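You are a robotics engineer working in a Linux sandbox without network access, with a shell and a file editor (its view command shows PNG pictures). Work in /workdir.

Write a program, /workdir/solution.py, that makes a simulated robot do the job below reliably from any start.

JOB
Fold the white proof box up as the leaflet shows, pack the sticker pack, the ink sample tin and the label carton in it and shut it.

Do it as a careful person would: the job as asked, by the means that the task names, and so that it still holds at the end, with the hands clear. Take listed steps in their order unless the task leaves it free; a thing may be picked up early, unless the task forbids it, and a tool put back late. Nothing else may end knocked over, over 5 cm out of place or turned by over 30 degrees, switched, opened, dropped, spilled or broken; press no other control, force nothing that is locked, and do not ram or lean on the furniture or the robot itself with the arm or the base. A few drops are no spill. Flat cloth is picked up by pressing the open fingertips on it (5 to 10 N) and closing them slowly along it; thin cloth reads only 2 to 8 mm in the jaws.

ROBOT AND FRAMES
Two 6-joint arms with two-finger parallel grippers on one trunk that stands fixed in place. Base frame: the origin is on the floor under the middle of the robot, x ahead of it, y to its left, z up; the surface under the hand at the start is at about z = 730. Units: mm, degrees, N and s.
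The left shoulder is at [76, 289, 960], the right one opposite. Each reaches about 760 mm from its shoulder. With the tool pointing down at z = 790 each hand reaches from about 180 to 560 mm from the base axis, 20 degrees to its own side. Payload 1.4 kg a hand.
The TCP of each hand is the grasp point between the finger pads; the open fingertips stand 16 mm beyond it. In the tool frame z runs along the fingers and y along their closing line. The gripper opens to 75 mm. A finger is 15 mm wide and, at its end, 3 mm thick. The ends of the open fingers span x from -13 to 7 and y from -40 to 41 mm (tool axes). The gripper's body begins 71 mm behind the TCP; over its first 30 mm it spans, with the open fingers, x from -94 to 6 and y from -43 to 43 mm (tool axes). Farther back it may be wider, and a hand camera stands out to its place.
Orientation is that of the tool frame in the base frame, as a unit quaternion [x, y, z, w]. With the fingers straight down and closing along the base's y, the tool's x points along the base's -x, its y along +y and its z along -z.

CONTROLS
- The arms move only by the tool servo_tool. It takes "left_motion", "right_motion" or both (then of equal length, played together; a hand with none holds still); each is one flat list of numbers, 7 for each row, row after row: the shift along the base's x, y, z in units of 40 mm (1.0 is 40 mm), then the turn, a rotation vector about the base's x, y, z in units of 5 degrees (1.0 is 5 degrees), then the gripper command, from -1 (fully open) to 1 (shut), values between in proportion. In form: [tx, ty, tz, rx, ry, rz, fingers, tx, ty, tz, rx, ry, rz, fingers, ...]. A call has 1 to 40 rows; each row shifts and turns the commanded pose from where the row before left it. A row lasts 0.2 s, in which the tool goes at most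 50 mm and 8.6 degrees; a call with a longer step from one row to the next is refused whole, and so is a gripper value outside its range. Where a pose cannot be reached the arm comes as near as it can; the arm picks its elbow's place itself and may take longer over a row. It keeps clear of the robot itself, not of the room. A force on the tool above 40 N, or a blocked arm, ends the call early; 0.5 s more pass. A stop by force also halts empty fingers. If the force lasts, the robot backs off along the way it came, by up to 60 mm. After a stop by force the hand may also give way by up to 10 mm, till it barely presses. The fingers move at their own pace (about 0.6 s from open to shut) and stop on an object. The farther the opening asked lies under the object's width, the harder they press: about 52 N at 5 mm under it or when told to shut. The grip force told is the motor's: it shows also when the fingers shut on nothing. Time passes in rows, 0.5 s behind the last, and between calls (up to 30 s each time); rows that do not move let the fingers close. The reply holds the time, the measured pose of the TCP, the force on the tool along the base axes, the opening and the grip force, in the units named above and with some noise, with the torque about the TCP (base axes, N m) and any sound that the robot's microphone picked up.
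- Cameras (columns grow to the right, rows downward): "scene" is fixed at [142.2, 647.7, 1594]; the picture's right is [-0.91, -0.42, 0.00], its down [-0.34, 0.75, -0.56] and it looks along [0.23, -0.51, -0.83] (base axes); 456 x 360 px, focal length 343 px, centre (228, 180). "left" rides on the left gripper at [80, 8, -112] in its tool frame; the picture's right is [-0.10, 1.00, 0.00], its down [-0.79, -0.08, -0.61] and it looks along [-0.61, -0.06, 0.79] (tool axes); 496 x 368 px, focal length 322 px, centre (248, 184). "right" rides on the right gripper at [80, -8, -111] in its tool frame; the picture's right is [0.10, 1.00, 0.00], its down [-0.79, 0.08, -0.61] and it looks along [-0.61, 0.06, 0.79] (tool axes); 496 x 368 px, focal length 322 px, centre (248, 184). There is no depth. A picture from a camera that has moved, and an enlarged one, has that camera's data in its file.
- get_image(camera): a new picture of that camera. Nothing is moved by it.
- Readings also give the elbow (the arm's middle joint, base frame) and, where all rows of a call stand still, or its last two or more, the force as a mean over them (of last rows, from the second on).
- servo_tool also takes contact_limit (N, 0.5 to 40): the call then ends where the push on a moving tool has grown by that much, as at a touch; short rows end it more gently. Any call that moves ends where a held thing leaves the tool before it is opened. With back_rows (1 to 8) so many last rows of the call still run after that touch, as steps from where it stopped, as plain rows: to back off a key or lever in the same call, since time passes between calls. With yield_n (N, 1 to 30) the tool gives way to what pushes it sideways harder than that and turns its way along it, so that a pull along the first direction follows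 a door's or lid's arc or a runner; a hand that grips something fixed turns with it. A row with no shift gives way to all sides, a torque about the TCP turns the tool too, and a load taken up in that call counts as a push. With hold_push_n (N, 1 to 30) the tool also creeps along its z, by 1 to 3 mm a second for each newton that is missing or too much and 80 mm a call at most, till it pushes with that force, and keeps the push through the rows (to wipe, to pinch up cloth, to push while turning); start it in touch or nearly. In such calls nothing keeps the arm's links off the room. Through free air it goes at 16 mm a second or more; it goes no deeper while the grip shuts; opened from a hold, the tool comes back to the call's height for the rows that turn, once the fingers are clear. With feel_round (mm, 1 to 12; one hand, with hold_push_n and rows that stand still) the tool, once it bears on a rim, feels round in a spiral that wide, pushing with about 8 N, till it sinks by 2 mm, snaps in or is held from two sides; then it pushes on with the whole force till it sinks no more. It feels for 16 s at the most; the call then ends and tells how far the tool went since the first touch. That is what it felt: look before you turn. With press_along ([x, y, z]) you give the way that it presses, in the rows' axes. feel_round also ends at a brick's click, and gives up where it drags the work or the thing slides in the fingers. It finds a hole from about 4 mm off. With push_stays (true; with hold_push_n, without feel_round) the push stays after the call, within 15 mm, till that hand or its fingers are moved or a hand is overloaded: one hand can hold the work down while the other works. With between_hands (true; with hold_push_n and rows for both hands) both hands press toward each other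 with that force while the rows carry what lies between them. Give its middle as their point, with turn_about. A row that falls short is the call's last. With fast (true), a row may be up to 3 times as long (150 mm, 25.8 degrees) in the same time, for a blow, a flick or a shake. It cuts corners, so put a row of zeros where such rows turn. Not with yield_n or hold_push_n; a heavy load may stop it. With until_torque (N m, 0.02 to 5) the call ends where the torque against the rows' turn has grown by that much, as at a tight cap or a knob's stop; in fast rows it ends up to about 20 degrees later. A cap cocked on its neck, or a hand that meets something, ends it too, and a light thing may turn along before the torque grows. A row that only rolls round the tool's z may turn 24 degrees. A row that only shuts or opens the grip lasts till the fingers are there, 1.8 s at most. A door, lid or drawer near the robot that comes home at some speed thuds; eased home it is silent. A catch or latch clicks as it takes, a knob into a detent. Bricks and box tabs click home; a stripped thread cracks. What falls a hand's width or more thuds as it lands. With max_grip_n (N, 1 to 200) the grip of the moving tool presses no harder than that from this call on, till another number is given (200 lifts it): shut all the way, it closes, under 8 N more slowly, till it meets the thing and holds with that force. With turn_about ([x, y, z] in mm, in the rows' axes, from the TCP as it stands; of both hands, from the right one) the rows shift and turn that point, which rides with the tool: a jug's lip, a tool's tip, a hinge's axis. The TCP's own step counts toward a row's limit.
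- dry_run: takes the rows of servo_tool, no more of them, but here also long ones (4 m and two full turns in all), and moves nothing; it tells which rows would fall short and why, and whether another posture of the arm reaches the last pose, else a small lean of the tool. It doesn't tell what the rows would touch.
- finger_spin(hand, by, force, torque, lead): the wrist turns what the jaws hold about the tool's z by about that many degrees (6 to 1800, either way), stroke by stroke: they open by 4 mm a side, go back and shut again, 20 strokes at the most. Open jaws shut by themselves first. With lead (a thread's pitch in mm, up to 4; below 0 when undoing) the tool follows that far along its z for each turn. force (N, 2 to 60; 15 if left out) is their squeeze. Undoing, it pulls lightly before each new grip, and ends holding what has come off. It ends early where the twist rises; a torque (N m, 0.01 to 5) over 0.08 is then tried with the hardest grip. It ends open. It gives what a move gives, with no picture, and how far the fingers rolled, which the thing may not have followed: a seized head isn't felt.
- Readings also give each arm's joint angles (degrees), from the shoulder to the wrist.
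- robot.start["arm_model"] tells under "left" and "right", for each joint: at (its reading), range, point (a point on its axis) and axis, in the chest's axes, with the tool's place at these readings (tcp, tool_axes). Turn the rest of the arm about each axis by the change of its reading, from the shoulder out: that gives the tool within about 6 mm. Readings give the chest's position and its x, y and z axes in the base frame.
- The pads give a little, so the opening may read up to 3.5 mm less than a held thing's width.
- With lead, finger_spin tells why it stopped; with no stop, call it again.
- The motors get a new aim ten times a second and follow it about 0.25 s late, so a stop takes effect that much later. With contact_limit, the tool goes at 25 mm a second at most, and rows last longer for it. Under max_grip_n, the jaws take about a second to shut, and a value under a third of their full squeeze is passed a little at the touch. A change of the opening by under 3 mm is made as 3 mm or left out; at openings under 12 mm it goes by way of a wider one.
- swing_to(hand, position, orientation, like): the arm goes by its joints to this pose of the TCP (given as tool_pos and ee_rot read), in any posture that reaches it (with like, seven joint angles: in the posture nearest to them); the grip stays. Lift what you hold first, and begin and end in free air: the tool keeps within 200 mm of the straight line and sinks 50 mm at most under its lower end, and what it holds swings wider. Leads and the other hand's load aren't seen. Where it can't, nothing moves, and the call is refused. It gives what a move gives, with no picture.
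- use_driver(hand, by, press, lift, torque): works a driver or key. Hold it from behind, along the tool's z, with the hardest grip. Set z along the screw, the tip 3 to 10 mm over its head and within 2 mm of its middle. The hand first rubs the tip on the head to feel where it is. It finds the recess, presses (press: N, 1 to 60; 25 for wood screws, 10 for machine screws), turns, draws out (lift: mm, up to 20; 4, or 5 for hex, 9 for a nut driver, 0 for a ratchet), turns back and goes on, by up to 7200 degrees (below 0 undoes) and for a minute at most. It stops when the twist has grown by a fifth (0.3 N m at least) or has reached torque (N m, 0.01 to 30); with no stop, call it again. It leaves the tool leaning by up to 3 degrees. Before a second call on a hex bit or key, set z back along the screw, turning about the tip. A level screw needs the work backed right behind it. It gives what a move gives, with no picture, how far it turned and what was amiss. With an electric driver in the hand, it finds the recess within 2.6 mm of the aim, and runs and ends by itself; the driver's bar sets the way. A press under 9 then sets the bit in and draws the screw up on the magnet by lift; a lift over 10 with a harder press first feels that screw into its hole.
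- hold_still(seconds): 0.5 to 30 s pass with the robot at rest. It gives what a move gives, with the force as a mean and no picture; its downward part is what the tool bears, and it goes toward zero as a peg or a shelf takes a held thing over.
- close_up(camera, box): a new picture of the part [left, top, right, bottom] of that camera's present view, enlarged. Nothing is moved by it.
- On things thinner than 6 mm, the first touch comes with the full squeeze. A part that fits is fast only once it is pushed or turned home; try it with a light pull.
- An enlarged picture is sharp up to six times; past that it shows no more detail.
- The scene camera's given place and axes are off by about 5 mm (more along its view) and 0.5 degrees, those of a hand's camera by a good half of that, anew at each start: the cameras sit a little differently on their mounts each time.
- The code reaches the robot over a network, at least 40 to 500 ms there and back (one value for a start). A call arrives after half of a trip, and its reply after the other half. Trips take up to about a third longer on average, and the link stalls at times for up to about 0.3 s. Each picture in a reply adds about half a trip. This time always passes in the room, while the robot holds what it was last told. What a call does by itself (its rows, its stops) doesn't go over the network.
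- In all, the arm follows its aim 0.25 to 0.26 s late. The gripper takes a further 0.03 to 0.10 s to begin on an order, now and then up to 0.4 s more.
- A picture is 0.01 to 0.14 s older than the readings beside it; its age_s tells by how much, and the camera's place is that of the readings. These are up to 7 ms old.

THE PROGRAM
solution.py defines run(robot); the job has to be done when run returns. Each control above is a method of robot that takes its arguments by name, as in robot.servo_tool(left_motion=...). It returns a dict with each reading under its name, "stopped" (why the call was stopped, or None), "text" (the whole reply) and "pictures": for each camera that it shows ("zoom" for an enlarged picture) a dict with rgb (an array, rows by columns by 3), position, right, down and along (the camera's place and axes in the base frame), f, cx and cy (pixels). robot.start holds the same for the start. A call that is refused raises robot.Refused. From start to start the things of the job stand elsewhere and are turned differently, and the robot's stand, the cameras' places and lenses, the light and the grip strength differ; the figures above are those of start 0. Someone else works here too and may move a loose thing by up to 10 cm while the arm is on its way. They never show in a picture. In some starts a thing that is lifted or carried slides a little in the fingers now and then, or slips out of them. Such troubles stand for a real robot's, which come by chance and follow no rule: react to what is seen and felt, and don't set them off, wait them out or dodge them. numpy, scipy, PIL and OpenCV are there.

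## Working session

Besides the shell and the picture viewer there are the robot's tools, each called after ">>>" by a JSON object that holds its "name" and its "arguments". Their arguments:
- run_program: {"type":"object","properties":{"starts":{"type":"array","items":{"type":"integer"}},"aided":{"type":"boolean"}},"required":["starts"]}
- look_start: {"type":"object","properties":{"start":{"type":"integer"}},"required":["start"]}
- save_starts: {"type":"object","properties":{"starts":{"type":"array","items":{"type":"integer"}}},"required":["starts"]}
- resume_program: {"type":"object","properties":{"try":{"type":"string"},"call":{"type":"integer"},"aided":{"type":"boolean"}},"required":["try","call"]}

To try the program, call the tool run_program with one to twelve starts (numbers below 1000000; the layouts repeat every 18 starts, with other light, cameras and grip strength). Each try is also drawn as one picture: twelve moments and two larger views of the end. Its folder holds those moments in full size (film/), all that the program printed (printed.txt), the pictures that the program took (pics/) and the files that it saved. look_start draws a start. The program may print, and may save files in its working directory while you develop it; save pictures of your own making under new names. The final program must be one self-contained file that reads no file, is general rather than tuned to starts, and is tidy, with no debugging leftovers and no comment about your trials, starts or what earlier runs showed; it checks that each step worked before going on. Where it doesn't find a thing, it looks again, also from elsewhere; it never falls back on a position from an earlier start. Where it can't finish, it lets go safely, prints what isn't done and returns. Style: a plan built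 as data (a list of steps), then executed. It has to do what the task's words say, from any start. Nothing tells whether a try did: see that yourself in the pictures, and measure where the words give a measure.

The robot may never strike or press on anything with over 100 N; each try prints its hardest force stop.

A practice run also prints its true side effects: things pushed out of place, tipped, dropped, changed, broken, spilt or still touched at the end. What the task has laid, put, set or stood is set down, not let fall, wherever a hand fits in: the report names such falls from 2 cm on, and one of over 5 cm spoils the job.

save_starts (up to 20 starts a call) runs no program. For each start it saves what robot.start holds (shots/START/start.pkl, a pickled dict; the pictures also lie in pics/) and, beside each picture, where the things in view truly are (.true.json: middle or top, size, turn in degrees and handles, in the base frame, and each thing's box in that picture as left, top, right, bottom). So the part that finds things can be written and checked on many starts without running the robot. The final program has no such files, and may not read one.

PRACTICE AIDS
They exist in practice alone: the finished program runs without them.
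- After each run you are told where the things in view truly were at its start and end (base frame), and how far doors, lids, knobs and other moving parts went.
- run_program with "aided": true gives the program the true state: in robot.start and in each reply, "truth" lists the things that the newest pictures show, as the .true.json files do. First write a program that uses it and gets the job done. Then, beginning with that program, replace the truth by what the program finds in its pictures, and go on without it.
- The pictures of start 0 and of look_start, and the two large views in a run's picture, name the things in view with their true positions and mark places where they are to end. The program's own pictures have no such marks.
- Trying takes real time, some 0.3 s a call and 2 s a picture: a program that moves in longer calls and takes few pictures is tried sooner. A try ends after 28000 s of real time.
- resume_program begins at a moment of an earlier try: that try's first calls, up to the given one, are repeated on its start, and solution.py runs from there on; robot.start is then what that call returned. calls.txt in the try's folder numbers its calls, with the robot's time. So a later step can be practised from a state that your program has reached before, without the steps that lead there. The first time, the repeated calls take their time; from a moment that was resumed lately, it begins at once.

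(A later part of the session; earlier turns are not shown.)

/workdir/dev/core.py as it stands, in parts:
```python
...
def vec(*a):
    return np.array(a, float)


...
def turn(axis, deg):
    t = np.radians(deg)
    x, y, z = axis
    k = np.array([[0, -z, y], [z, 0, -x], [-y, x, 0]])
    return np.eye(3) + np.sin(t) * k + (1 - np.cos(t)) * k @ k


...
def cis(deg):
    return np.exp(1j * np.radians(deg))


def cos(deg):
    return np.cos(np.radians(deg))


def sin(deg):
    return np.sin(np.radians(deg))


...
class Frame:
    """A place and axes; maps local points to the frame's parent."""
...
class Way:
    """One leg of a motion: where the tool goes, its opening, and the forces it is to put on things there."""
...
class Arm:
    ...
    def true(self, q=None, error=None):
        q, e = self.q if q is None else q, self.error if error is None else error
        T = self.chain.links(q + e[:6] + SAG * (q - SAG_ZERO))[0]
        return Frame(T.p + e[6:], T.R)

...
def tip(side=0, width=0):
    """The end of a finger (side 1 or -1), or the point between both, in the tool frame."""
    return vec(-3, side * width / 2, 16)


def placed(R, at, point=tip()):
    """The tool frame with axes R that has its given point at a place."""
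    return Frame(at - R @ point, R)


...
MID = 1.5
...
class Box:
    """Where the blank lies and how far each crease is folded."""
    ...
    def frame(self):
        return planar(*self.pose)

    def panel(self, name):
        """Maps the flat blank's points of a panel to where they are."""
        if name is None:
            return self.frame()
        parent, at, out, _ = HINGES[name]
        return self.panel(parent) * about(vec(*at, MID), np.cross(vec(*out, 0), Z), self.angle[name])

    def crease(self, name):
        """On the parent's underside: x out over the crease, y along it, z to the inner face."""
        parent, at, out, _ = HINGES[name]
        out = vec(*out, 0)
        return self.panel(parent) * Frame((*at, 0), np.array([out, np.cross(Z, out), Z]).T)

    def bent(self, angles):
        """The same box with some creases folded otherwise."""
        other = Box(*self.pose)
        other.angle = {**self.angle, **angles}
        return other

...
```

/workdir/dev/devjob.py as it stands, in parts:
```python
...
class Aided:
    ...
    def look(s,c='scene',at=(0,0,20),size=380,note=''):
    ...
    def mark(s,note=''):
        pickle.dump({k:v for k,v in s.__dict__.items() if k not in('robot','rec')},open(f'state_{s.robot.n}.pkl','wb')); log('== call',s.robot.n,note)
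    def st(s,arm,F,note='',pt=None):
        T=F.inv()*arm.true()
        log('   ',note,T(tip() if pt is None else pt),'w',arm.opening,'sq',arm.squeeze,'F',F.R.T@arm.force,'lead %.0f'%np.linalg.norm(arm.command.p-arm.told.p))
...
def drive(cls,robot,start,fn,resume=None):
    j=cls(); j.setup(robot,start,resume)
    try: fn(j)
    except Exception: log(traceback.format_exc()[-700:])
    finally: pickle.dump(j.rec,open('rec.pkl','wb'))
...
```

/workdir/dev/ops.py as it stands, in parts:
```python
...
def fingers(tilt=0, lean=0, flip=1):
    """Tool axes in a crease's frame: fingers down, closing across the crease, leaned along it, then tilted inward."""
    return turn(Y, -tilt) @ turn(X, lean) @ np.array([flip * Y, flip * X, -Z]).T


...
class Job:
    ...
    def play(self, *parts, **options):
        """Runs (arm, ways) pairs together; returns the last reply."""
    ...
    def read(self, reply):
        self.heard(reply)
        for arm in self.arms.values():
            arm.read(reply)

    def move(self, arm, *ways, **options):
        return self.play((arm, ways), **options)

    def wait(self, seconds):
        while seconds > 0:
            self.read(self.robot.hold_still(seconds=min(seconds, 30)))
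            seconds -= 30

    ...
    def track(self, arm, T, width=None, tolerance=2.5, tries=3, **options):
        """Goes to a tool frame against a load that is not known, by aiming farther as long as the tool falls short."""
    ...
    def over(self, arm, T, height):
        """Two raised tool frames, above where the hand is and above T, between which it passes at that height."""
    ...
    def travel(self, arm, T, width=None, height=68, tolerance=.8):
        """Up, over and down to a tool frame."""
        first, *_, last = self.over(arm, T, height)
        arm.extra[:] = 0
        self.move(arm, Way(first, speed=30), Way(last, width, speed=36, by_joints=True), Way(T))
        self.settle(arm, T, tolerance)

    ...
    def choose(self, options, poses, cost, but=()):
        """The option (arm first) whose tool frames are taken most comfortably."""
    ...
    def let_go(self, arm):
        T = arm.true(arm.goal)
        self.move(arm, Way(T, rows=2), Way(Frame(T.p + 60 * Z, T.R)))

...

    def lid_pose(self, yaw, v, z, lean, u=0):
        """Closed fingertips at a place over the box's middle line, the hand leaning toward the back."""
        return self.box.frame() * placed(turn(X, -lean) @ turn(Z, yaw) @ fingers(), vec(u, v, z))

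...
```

View /tmp/m.png

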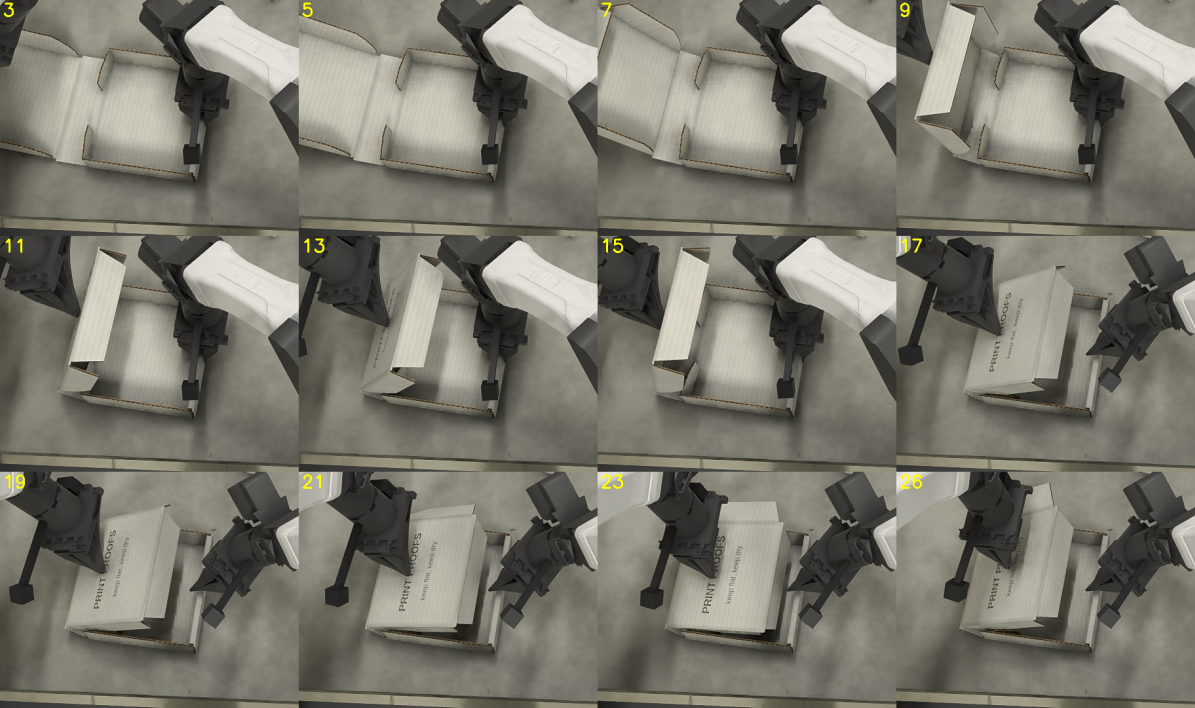

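```bash
cd /workdir; python3 - <<'E'
s=open('dev/ops.py').read()
s=s[:s.index("    def lid_pose(self")]
s+='''    def roll(self, arm, name, places, top=148, seconds=12):
        """Takes a standing panel by its faces and bends it over."""
        C, now = self.box.crease(name), self.box.angle[name]

        def pose(along, flip, angle, r=10):
            return C * placed(fingers(angle - 90, 0, flip), vec(r * cos(angle), along, MID + r * sin(angle)))
        _, *o, top = self.choose(product([arm], places, (1, -1), top - np.arange(0, 21, 4)),
                                 lambda a, c, f, t: [pose(c, f, now, 60), *(pose(c, f, b) for b in np.linspace(now, t, 3))], lambda a, c, f, t: .02 * abs(c) - t, but=[name])
        self.travel(arm, pose(*o, now, 50), 30, tolerance=1.5)
        self.move(arm, Way(pose(*o, now), speed=15), Way(None, 0, rows=5), max_grip_n=45)
        self.move(arm, *[Way(pose(*o, a), push=[(tip(), -(3 + 7 * f) * Z)], twist=-.6 * f * C.R[:, 1], rows=1) for f in np.linspace(0, 1, 16) for a in [now + f * (top - now)]])
        self.st(arm, C, f'rolled {np.degrees(np.arcsin(arm.true().R[:, 2] @ C.R[:, 0])):.0f}')
        self.wait(seconds)
        self.look(arm.hand, note='top')
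        self.move(arm, *[Way(pose(*o, a), rows=1) for a in np.linspace(top, 88, 10)], Way(None, 26, rows=3), Way(pose(*o, 88, 55)))
        self.look(arm.hand, note='done')

    def lid_pose(self, yaw, v, z, lean, u=0, point=tip()):
        """Closed fingertips at a place over the box's middle line, the hand leaning toward the back."""
        return self.box.frame() * placed(turn(X, -lean) @ turn(Z, yaw) @ fingers(), vec(u, v, z), point)

    def on_lid(self, wall, lid, a, off=0):
        """How far back and how high a spot of the lid's outside is, a given way from its crease."""
        end = 86.5 + MID * 1j + 49.9 * cis(wall)
        spot = end + (a - (MID + off) * 1j) * cis(wall + lid * (a > 0))
        return spot.real, spot.imag

    def hold_floor(self, arm, force=22):
        def pose(arm, yaw, lean, z=2):
            return self.lid_pose(yaw, 25, z, lean)
        o = self.choose(product([arm], (90, 270), (-30, -35)), lambda *o: [pose(*o, 70), pose(*o)], lambda a, y, l: .5 * l)
        self.travel(arm, pose(*o, 20), 0, tolerance=3)
        self.move(arm, Way(pose(*o, 4), speed=10), Way(pose(*o), push=[(tip(), -force * Z)]))

    def lift_lid(self, arm, top=45):
        flap = self.box.angle['lid flap']

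        def pose(arm, flip, wall, up=0):
            R = np.array([np.cross(flip * Z, -Y), flip * Z, -Y]).T
            return self.box.bent({'back wall': .55 * wall, 'lid': .55 * wall, 'lid flap': flap + 4 * (wall > 5)}).panel('lid flap') * placed(R, vec(0, 299.5 + 10 + up, MID))
        o = self.choose(product([arm], (1, -1)), lambda *o: [pose(*o, 0, 40), pose(*o, 0), pose(*o, top / 2), pose(*o, top)], lambda a, f: 0)
        self.travel(arm, pose(*o, 0, 40), 30, tolerance=2)
        self.move(arm, Way(pose(*o, 0), speed=15), Way(None, 0, rows=5), max_grip_n=16)
        self.move(arm, *[Way(pose(*o, b), rows=1) for b in np.linspace(0, top, 14)])
        self.st(arm, self.box.frame(), 'lift'); self.look()
        self.wait(10)
        self.move(arm, *[Way(pose(*o, b), rows=1) for b in np.linspace(top, .6 * top, 4)], Way(None, 36, rows=4), Way(pose(*o, .5 * top, 45)))
        self.look(note='lifted')

    def raise_lid(self, arm):
        LID = ['lid', 'lid flap', 'left lid wing', 'right lid wing']

        def pose(arm, yaw, lean, *spot):
            return self.lid_pose(yaw, *self.on_lid(*spot), lean)
        wall, lid = self.box.angle['back wall'], self.box.angle['lid']
        path = [(wall, lid, 185, 20), (wall, lid, 146, 12), *[(.9 * a, 1.1 * a, 146) for a in np.linspace((wall + lid) / 2 + 2, 48, 10)]]
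        o = self.choose(product([arm], (90, 270), (35, 40, 45)), lambda *o: [pose(*o, *p) for p in path[::2]], lambda a, y, l: .2 * abs(l - 40), but=LID)
        self.travel(arm, pose(*o, *path[0]), 0, height=130, tolerance=3)
        self.move(arm, *[Way(pose(*o, *p), speed=20) for p in path[1:]])
        self.st(arm, self.box.frame(), 'up'); self.look()
        self.wait(10)
        self.move(arm, *[Way(pose(*o, *p), speed=20) for p in path[:4:-1]], Way(pose(*o, 18, 22, 146, 20)))
        self.look(note='half')
        wall, lid = self.box.angle['back wall'], self.box.angle['lid']

        def low(wall, lean, a, off=0):
            return self.lid_pose(o[1], *self.on_lid(wall, lid, a, off), lean)
        self.move(arm, Way(low(wall, 62, 100, 30)), Way(low(wall, 62, 30, 14)), Way(low(wall, 62, 6, 2), speed=10))
        self.st(arm, self.box.frame(), 'under'); self.look()
        for angle in np.linspace(wall, 90, 7)[1:]:
            self.track(arm, low(angle, 62 - .2 * (angle - wall), 6 - .2 * (angle - wall)))
            self.st(arm, self.box.frame(), f'{angle:.0f}'); self.look()
        self.wait(12)
        arm.extra[:] = 0
        self.move(arm, Way(low(50, 55, 0, 25)), Way(low(50, 55, 100, 60)))
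        self.look(note='raised')

    def back_front(self, arm):
        def pose(arm, yaw, lean, z, v=-92):
            return self.lid_pose(yaw, v, z, lean)
        o = self.choose(product([arm], (90, 270), (-30, -35, -40)), lambda *o: [pose(*o, 80), pose(*o, 35)], lambda a, y, l: .2 * abs(l + 30))
        self.travel(arm, pose(*o, 35, -104), 0, tolerance=3)
        self.move(arm, Way(pose(*o, 35)))
        return pose(*o, 35)

    def shut_lid(self, arm, backer):
        back, B = self.back_front(backer), self.box.frame()

        def pose(arm, flip, wall, lid, off=0):
            low, high = (complex(*self.on_lid(wall, lid, a, off)) for a in (-22, 38))
            return self.lid_pose(180 + 90 * flip, low.real, low.imag, 180 - np.angle(high - low, True), point=tip(-flip, abs(high - low))), abs(high - low)
        wall, lid = self.box.angle['back wall'], self.box.angle['lid']
        o = self.choose(product([arm], (1, -1)), lambda *o: [pose(*o, *p)[0] for p in ((90, lid), (90, 60), (90, 90))], lambda a, f: 0, but=['lid', 'lid flap'])
        T, w = pose(*o, 90, lid + 5)
        self.travel(arm, Frame(T.p + 70 * B.R[:, 1] + 20 * Z, T.R), w, height=100, tolerance=3)
        self.move(arm, Way(Frame(T.p + 35 * B.R[:, 1], T.R)))
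        self.st(arm, B, 'behind', tip(-o[1], arm.opening)); self.look()
        for k, angle in enumerate([lid + 5, *np.linspace(lid + 5, 92, 8)]):
            T, w = pose(*o, 90, angle)
            fore, down = 8 if k == 0 else 16, 3 + 10 * sin(angle) ** 2
            self.play((arm, [Way(T, w, [(tip(-o[1], w), -fore * B.R[:, 1]), (tip(o[1], w), -down * Z)], rows=6)]),
                      (backer, [Way(back, push=[(tip(), (fore - 3) * B.R[:, 1])], rows=6)]), max_grip_n=200)
            self.st(arm, B, f'{angle:.0f}', tip(-o[1], arm.opening)); self.st(backer, B, '   back'); self.look()
        self.mark()
        self.wait(10)
        self.play((arm, [Way(T, rows=3), Way(Frame(T.p + 30 * B.R[:, 1] + 60 * Z, T.R))]), (backer, [Way(back, rows=3), Way(Frame(back.p - 30 * B.R[:, 1] + 60 * Z, back.R))]))
        self.look(note='shut')
'''
open('dev/ops.py','w').write(s)
E
cat > solution.py <<'E'
import sys
sys.path.insert(0,'/workdir/dev')
from devjob import *
def run(robot): drive(J,robot,13,go,('064_start13',385))
def go(j):
    L,R=j.arms['left'],j.arms['right']; M='M' in type(j.robot.r).__name__
    j.roll(L,'right lid wing',(-20,0,20),152); j.mark()
    j.hold_floor(R); j.mark()
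    j.lift_lid(L); j.mark()
    if M: j.box.angle.update({'lid':12,'back wall':12})
    j.raise_lid(L); j.let_go(R); j.mark()
    if M: j.box.angle.update({'lid':28,'back wall':53}); j.shut_lid(L,R)
E
python3 dev/mock.py 13 | grep -v dry | uniq
python3 - <<'E'
import sys; sys.path.insert(0,'/workdir/dev')
from ops import *
j=Job(); j.box=Box()
for yaw in (90,270):
    T=j.lid_pose(yaw,0,0,40); print(yaw,T(tip(1,60))-T(tip(-1,60)))
E
```

```text
   choose 12 left (20, 1, np.int64(144))
== call 393 
   choose 8.7 right (90, -30)
== call 396 
   choose 12 left (-1,)
== call 404 
   choose 3.4 left (90, 35)
workdir/dev/ops.py", line 378, in raise_lid
  File "/workdir/dev/ops.py", line 66, in move
  File "/workdir/dev/ops.py", line 48, in play
  File "/workdir/dev/core.py", line 190, in rows
core.Trouble: the left hand does not reach

90 [ 7.10542736e-15  4.59626666e+01 -3.85672566e+01]
270 [-1.33226763e-14 -4.59626666e+01  3.85672566e+01]
```

```bash
cd /workdir; ls; ls dev; wc -l dev/*.py; cat solution.py
```

```text
dev
pics
runs
shots
solution.py
start0
__pycache__
an.py
base.py
cal.pkl
cal2.pkl
calfit.py
calrun.py
core.py
devjob.py
kin.py
mock.py
old
ops.py
rig.py
show.py
t.sh
tail.sh
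vis.py
   30 dev/an.py
   36 dev/base.py
   23 dev/calfit.py
   28 dev/calrun.py
  311 dev/core.py
   90 dev/devjob.py
   31 dev/kin.py
   35 dev/mock.py
  417 dev/ops.py
   93 dev/rig.py
   11 dev/show.py
   80 dev/vis.py
 1185 total
import sys
sys.path.insert(0,'/workdir/dev')
from devjob import *
def run(robot): drive(J,robot,13,go,('064_start13',385))
def go(j):
    L,R=j.arms['left'],j.arms['right']; M='M' in type(j.robot.r).__name__
    j.roll(L,'right lid wing',(-20,0,20),152); j.mark()
    j.hold_floor(R); j.mark()
    j.lift_lid(L); j.mark()
    if M: j.box.angle.update({'lid':12,'back wall':12})
    j.raise_lid(L); j.let_go(R); j.mark()
    if M: j.box.angle.update({'lid':28,'back wall':53}); j.shut_lid(L,R)
```

```bash
cd /workdir; cat dev/core.py
```

```text
import numpy as np
from scipy.spatial.transform import Rotation as Rot

X, Y, Z = np.eye(3)
TABLE = 730.0


class Trouble(Exception):
    """A step cannot be done as planned."""


def vec(*a):
    return np.array(a, float)


def unit(v):
    return v / np.linalg.norm(v)


def turn(axis, deg):
    t = np.radians(deg)
    x, y, z = axis
    k = np.array([[0, -z, y], [z, 0, -x], [-y, x, 0]])
    return np.eye(3) + np.sin(t) * k + (1 - np.cos(t)) * k @ k


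def rotvec(R):
    return np.degrees(Rot.from_matrix(R).as_rotvec())


def from_rotvec(v):
    n = np.linalg.norm(v)
    return turn(v / n, n) if n > 1e-9 else np.eye(3)


def cis(deg):
    return np.exp(1j * np.radians(deg))


def cos(deg):
    return np.cos(np.radians(deg))


def sin(deg):
    return np.sin(np.radians(deg))


def wrap(deg):
    return (deg + 180) % 360 - 180


class Frame:
    """A place and axes; maps local points to the frame's parent."""

    def __init__(self, p=(0, 0, 0), R=np.eye(3)):
        self.p, self.R = np.array(p, float), R

    def __call__(self, pts):
        return np.asarray(pts, float) @ self.R.T + self.p

    def __mul__(self, other):
        return Frame(self(other.p), self.R @ other.R)

    def inv(self):
        return Frame(-self.R.T @ self.p, self.R.T)


def planar(x, y, yaw, z=TABLE):
    return Frame((x, y, z), turn(Z, yaw))


def about(point, axis, deg):
    R = turn(axis, deg)
    return Frame(point - R @ point, R)


# ---------------------------------------------------------------- arms

JOINTS = [0, 1, 3, 4, 5, 6]
STIFFNESS = vec(80, 80, 80, 10, 10, 10)          # N m per radian
FRICTION = vec(.15, .6, .4, .5, .2, .1)          # degrees by which a moving joint trails
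SAG = vec(-.15, -.27, -.89, -1.1, .14, 0) / 50   # unread bending per degree of posture
SAG_ZERO = vec(40, 20, 95, 55, 90, 0)
MOST_LEAD = 170                                  # mm by which the aim may lie beyond the tool without a stop
STRETCHED = vec(0, 0, 90, 0, 90, 0)


class Chain:
    """Forward and inverse kinematics of one arm as its motors read it."""

    def __init__(self, start, hand):
        m = start['arm_model'][hand]
        chest = vec(0, 0, 960)
        self.at = np.array(m['at'])[JOINTS]
        self.range = np.array(m['range'])[JOINTS]
        self.points = np.array(m['point'])[JOINTS] + chest
        self.axes = np.array([unit(np.array(a)) for a in np.array(m['axis'])[JOINTS]])
        self.tool = Frame(m['tcp'] + chest, Rot.from_matrix(np.array(m['tool_axes']).T).as_matrix())
        self.tool, self.points, self.axes = self.links(STRETCHED)
        self.at, self.axes = STRETCHED, np.round(self.axes)
        self.wrist = self.tool.inv()(vec(self.points[4, 0], *self.points[5, 1:]))

    def links(self, q):
        """The tool's frame, and each joint's point and axis."""
        F, points, axes = Frame(), [], []
        for p, a, d in zip(self.points, self.axes, q - self.at):
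            points.append(F(p))
            axes.append(F.R @ a)
            F = F * about(p, a, d)
        return F * self.tool, np.array(points), np.array(axes)

    def solve(self, T):
        """Joint angles for a tool frame, and how many degrees they keep from their limits."""
        P, A = self.points, self.axes
        w = T(self.wrist) - P[0]
        az = np.arctan2(w[1], w[0])
        M = turn(Z, -np.degrees(az)) @ T.R @ self.tool.R.T
        pitch, side, roll = np.arctan2(-M[2, 0], M[0, 0]), np.arcsin(np.clip(M[1, 0], -1, 1)), np.arctan2(-M[1, 2], M[1, 1])
        plane = (P[:, 0] - P[0, 0]) + 1j * (P[:, 2] - P[0, 2])
        upper, fore = plane[2] - plane[1], plane[3] - plane[2]
        d = np.hypot(w[0], w[1]) + 1j * w[2] - (P[4, 0] - P[3, 0]) * np.exp(-1j * pitch) - plane[1]
        c = (abs(d) ** 2 + abs(upper) ** 2 - abs(fore) ** 2) / (2 * abs(d) * abs(upper))
        elbow = abs(upper) * np.exp(1j * (np.angle(d) + np.arccos(np.clip(c, -1, 1))))
        q2, q23 = -np.angle(elbow / upper), -np.angle((d - elbow) / fore)
        q = STRETCHED + wrap(np.degrees([az * A[0, 2], q2, q23 - q2, pitch - q23, side * A[4, 2], roll * A[5, 0]]))
        stretch = (abs(upper) + abs(fore) - abs(d) - 4) / 2
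        return q, min((q - self.range[:, 0]).min(), (self.range[:, 1] - q).min(), stretch)


class Way:
    """One leg of a motion: where the tool goes, its opening, and the forces it is to put on things there."""

    def __init__(self, tool=None, width=None, push=(), twist=(0, 0, 0), rows=None, speed=25, by_joints=False):
        self.twist = 1000 * np.array(twist, float)
        self.tool, self.width, self.push, self.rows, self.speed, self.by_joints = tool, width, push, rows, speed, by_joints


class Arm:
    """One arm: its true pose from the readings, and rows that make up for its soft, sticky joints."""

    def __init__(self, start, hand):
        self.hand, self.chain = hand, Chain(start, hand)
        self.error = np.zeros(9)        # joint offsets and shift of the arm's foot, learnt from pictures
        self.read(start)
        self.width = self.opening
        self.resync()

    def read(self, reply):
        h = self.hand
        self.q = np.array(reply[h + '_joint angles'])[JOINTS]
        self.told = Frame(reply[h + '_tool_pos'], Rot.from_quat(reply[h + '_ee_rot']).as_matrix())
        self.opening, self.force = reply[h + '_gripper_width'], np.array(reply[h + '_contact_force'])
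        self.torque, self.squeeze = np.array(reply[h + '_wrist_torque']), reply[h + '_gripper_force']

    def resync(self):
        """After a stop the robot's aim is where the tool stands."""
        self.command, self.goal, self.wrench = self.told, self.q.copy(), np.zeros(6)
        self.slide, self.extra = np.zeros(6), np.zeros(6)

    def true(self, q=None, error=None):
        q, e = self.q if q is None else q, self.error if error is None else error
        T = self.chain.links(q + e[:6] + SAG * (q - SAG_ZERO))[0]
        return Frame(T.p + e[6:], T.R)

    def radius(self, point):
        return np.linalg.norm((point - self.chain.points[0])[:2])

    def solve(self, T):
        q, _ = self.chain.solve(Frame(T.p - self.error[6:], T.R))
        q = (q - self.error[:6] + SAG * SAG_ZERO) / (1 + SAG)
        return q, min(_, (q - self.chain.range[:, 0]).min(), (self.chain.range[:, 1] - q).min())

    def rows(self, ways):
        out = []
        for way in ways:
            q0, T0, w0 = self.goal, self.true(self.goal), self.wrench
            T1 = T0 if way.tool is None else way.tool
            q1, w1 = self.solve(T1)[0], np.r_[0, 0, 0, way.twist]
            for at, force in way.push:
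                w1 += np.r_[force, np.cross(T1.R @ at, force)]
            swing = rotvec(T1.R @ T0.R.T)
            n = way.rows or int(np.ceil(max(1, np.linalg.norm(T1.p - T0.p) / way.speed, np.linalg.norm(swing) / min(7.5, way.speed / 4),
                                            np.linalg.norm((w1 - w0)[:3]) / 4)))
            if way.width is not None:
                self.width = way.width
            for f in np.arange(1, n + 1) / n:
                q, margin = (q0 + f * (q1 - q0), 9) if way.by_joints else self.solve(
                    Frame(T0.p + f * (T1.p - T0.p), from_rotvec(f * swing) @ T0.R))
                if margin < -2:
                    raise Trouble(f'the {self.hand} hand does not reach')
                out += self.step(q, w0 + f * (w1 - w0))
        return out

    def load(self, q, wrench):
        """How far each joint's aim has to lie ahead for a force and torque, and how far the tool's aim then does."""
        T, P, A = self.chain.links(q)
        load = (np.cross(A, T.p - P) @ wrench[:3] + A @ wrench[3:]) / 1000 / STIFFNESS
        return np.degrees(load), np.linalg.norm(load @ np.cross(A, T.p - P))

    def step(self, q, wrench):
        load, lead = self.load(q, wrench)
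        load *= min(1, MOST_LEAD / (1e-9 + lead))
        pressing = (np.abs(load) > 1) & (np.abs(q - self.goal) < .6)
        self.slide = np.where(pressing, np.sign(load), np.clip(self.slide + (q - self.goal) / .15, -1, 1))
        self.goal, self.wrench = q, wrench
        T = self.chain.links(np.clip(q + self.extra + FRICTION * self.slide + load, *(self.chain.range + (.5, -.5)).T))[0]
        shift, swing = T.p - self.command.p, rotvec(T.R @ self.command.R.T)
        n = int(np.ceil(max(1, np.linalg.norm(shift) / 49, np.linalg.norm(swing) / 8.4)))
        self.command = T
        return [[*shift / 40 / n, *swing / 5 / n, float(np.clip(1 - self.width / 37.5, -1, 1))]] * n

    def insist(self, gain=.8):
        """Under a load that is not known well: aim farther by what the joints still miss."""
        most = np.degrees(vec(5, 9, 7, 3, 3, 2) / STIFFNESS)
        self.extra = np.clip(self.extra + gain * (self.goal - self.q), -most, most)


def tip(side=0, width=0):
    """The end of a finger (side 1 or -1), or the point between both, in the tool frame."""
    return vec(-3, side * width / 2, 16)


def placed(R, at, point=tip()):
    """The tool frame with axes R that has its given point at a place."""
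    return Frame(at - R @ point, R)


# ---------------------------------------------------------------- the box

MID = 1.5
HINGES = {  # panel: parent, point of the crease in the flat blank, way out from it, length
    'left side': (None, (-91.5, 0), (-1, 0), 48.6),
    'right side': (None, (91.5, 0), (1, 0), 48.6),
    'left front ear': ('left side', (-116, -83.2), (0, -1), 58.5),
    'right front ear': ('right side', (116, -83.2), (0, -1), 58.5),
    'left back ear': ('left side', (-116, 83.2), (0, 1), 56.8),
    'right back ear': ('right side', (116, 83.2), (0, 1), 56.8),
    'front wall': (None, (0, -86.6), (0, -1), 50.1),
    'wall top': ('front wall', (0, -136.7), (0, -1), 6.7),
    'inner wall': ('wall top', (0, -143.4), (0, -1), 46),
    'back wall': (None, (0, 86.5), (0, 1), 49.9),
    'lid': ('back wall', (0, 136.4), (0, 1), 163.1),
    'lid flap': ('lid', (0, 299.5), (0, 1), 40.7),
    'left lid wing': ('lid', (-86.8, 232), (-1, 0), 41.2),
    'right lid wing': ('lid', (86.8, 232), (1, 0), 41.2),
}
HALVES = {  # the right half of each panel's outline in the flat blank, or the whole of a right panel
    None: [(91.5, -86.6), (91.5, 86.5)],
    'side': [(91.5, -83.3), (140.1, -83.3), (140.1, 83.3), (91.5, 83.3)],
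    'front ear': [(93.4, -83.2), (93.4, -141.7), (127.8, -141.7), (138.6, -121), (138.6, -83.2)],
    'back ear': [(138.6, 83.2), (138.6, 120), (128.3, 140), (93.4, 140), (93.4, 83.2)],
    'front wall': [(91.4, -136.7), (91.4, -86.6)],
    'wall top': [(87.6, -143.4), (88, -136.7)],
    'inner wall': [(32.3, -189.4), (34, -192.6), (65, -192.6), (66.7, -189.4), (85, -189.4), (87.6, -143.4)],
    'back wall': [(91, 86.5), (91, 136.4)],
    'lid': [(86.8, 136.4), (86.8, 299.5)],
    'lid flap': [(82, 299.5), (69.3, 340.2)],
    'lid wing': [(86.8, 142), (95, 144.7), (103, 150.4), (113, 162), (121, 173.5), (128, 188), (128, 275.7), (86.8, 291.3)],
}


def outline(name):
    """A panel's corners, counter-clockwise."""
    if name in HALVES:
        half = np.array(HALVES[name])
        return np.r_[half, half[::-1] * (-1, 1)]
    side, kind = name.split(' ', 1)
    return np.array(HALVES[kind]) if side == 'right' else np.array(HALVES[kind])[::-1] * (-1, 1)


def along_edges(corners, step):
    return np.concatenate([np.linspace(a, b, 1 + int(np.linalg.norm(b - a) / step), endpoint=False)
                           for a, b in zip(corners, np.roll(corners, -1, 0))])


RIMS = {name: np.insert(along_edges(outline(name), 12), 2, MID, axis=1) for name in HINGES}


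class Box:
    """Where the blank lies and how far each crease is folded."""

    def __init__(self, x=0, y=0, yaw=0):
        self.pose = vec(x, y, yaw)
        self.angle = dict.fromkeys(HINGES, 0.0)

    def frame(self):
        return planar(*self.pose)

    def panel(self, name):
        """Maps the flat blank's points of a panel to where they are."""
        if name is None:
            return self.frame()
        parent, at, out, _ = HINGES[name]
        return self.panel(parent) * about(vec(*at, MID), np.cross(vec(*out, 0), Z), self.angle[name])

    def crease(self, name):
        """On the parent's underside: x out over the crease, y along it, z to the inner face."""
        parent, at, out, _ = HINGES[name]
        out = vec(*out, 0)
        return self.panel(parent) * Frame((*at, 0), np.array([out, np.cross(Z, out), Z]).T)

    def bent(self, angles):
        """The same box with some creases folded otherwise."""
        other = Box(*self.pose)
        other.angle = {**self.angle, **angles}
        return other

    def raised(self, but=()):
        """Points on the rims of the panels that stand up."""
        points = np.concatenate([self.panel(name)(RIMS[name]) for name in HINGES if name not in but])
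        return points[points[:, 2] > TABLE + 8]
```

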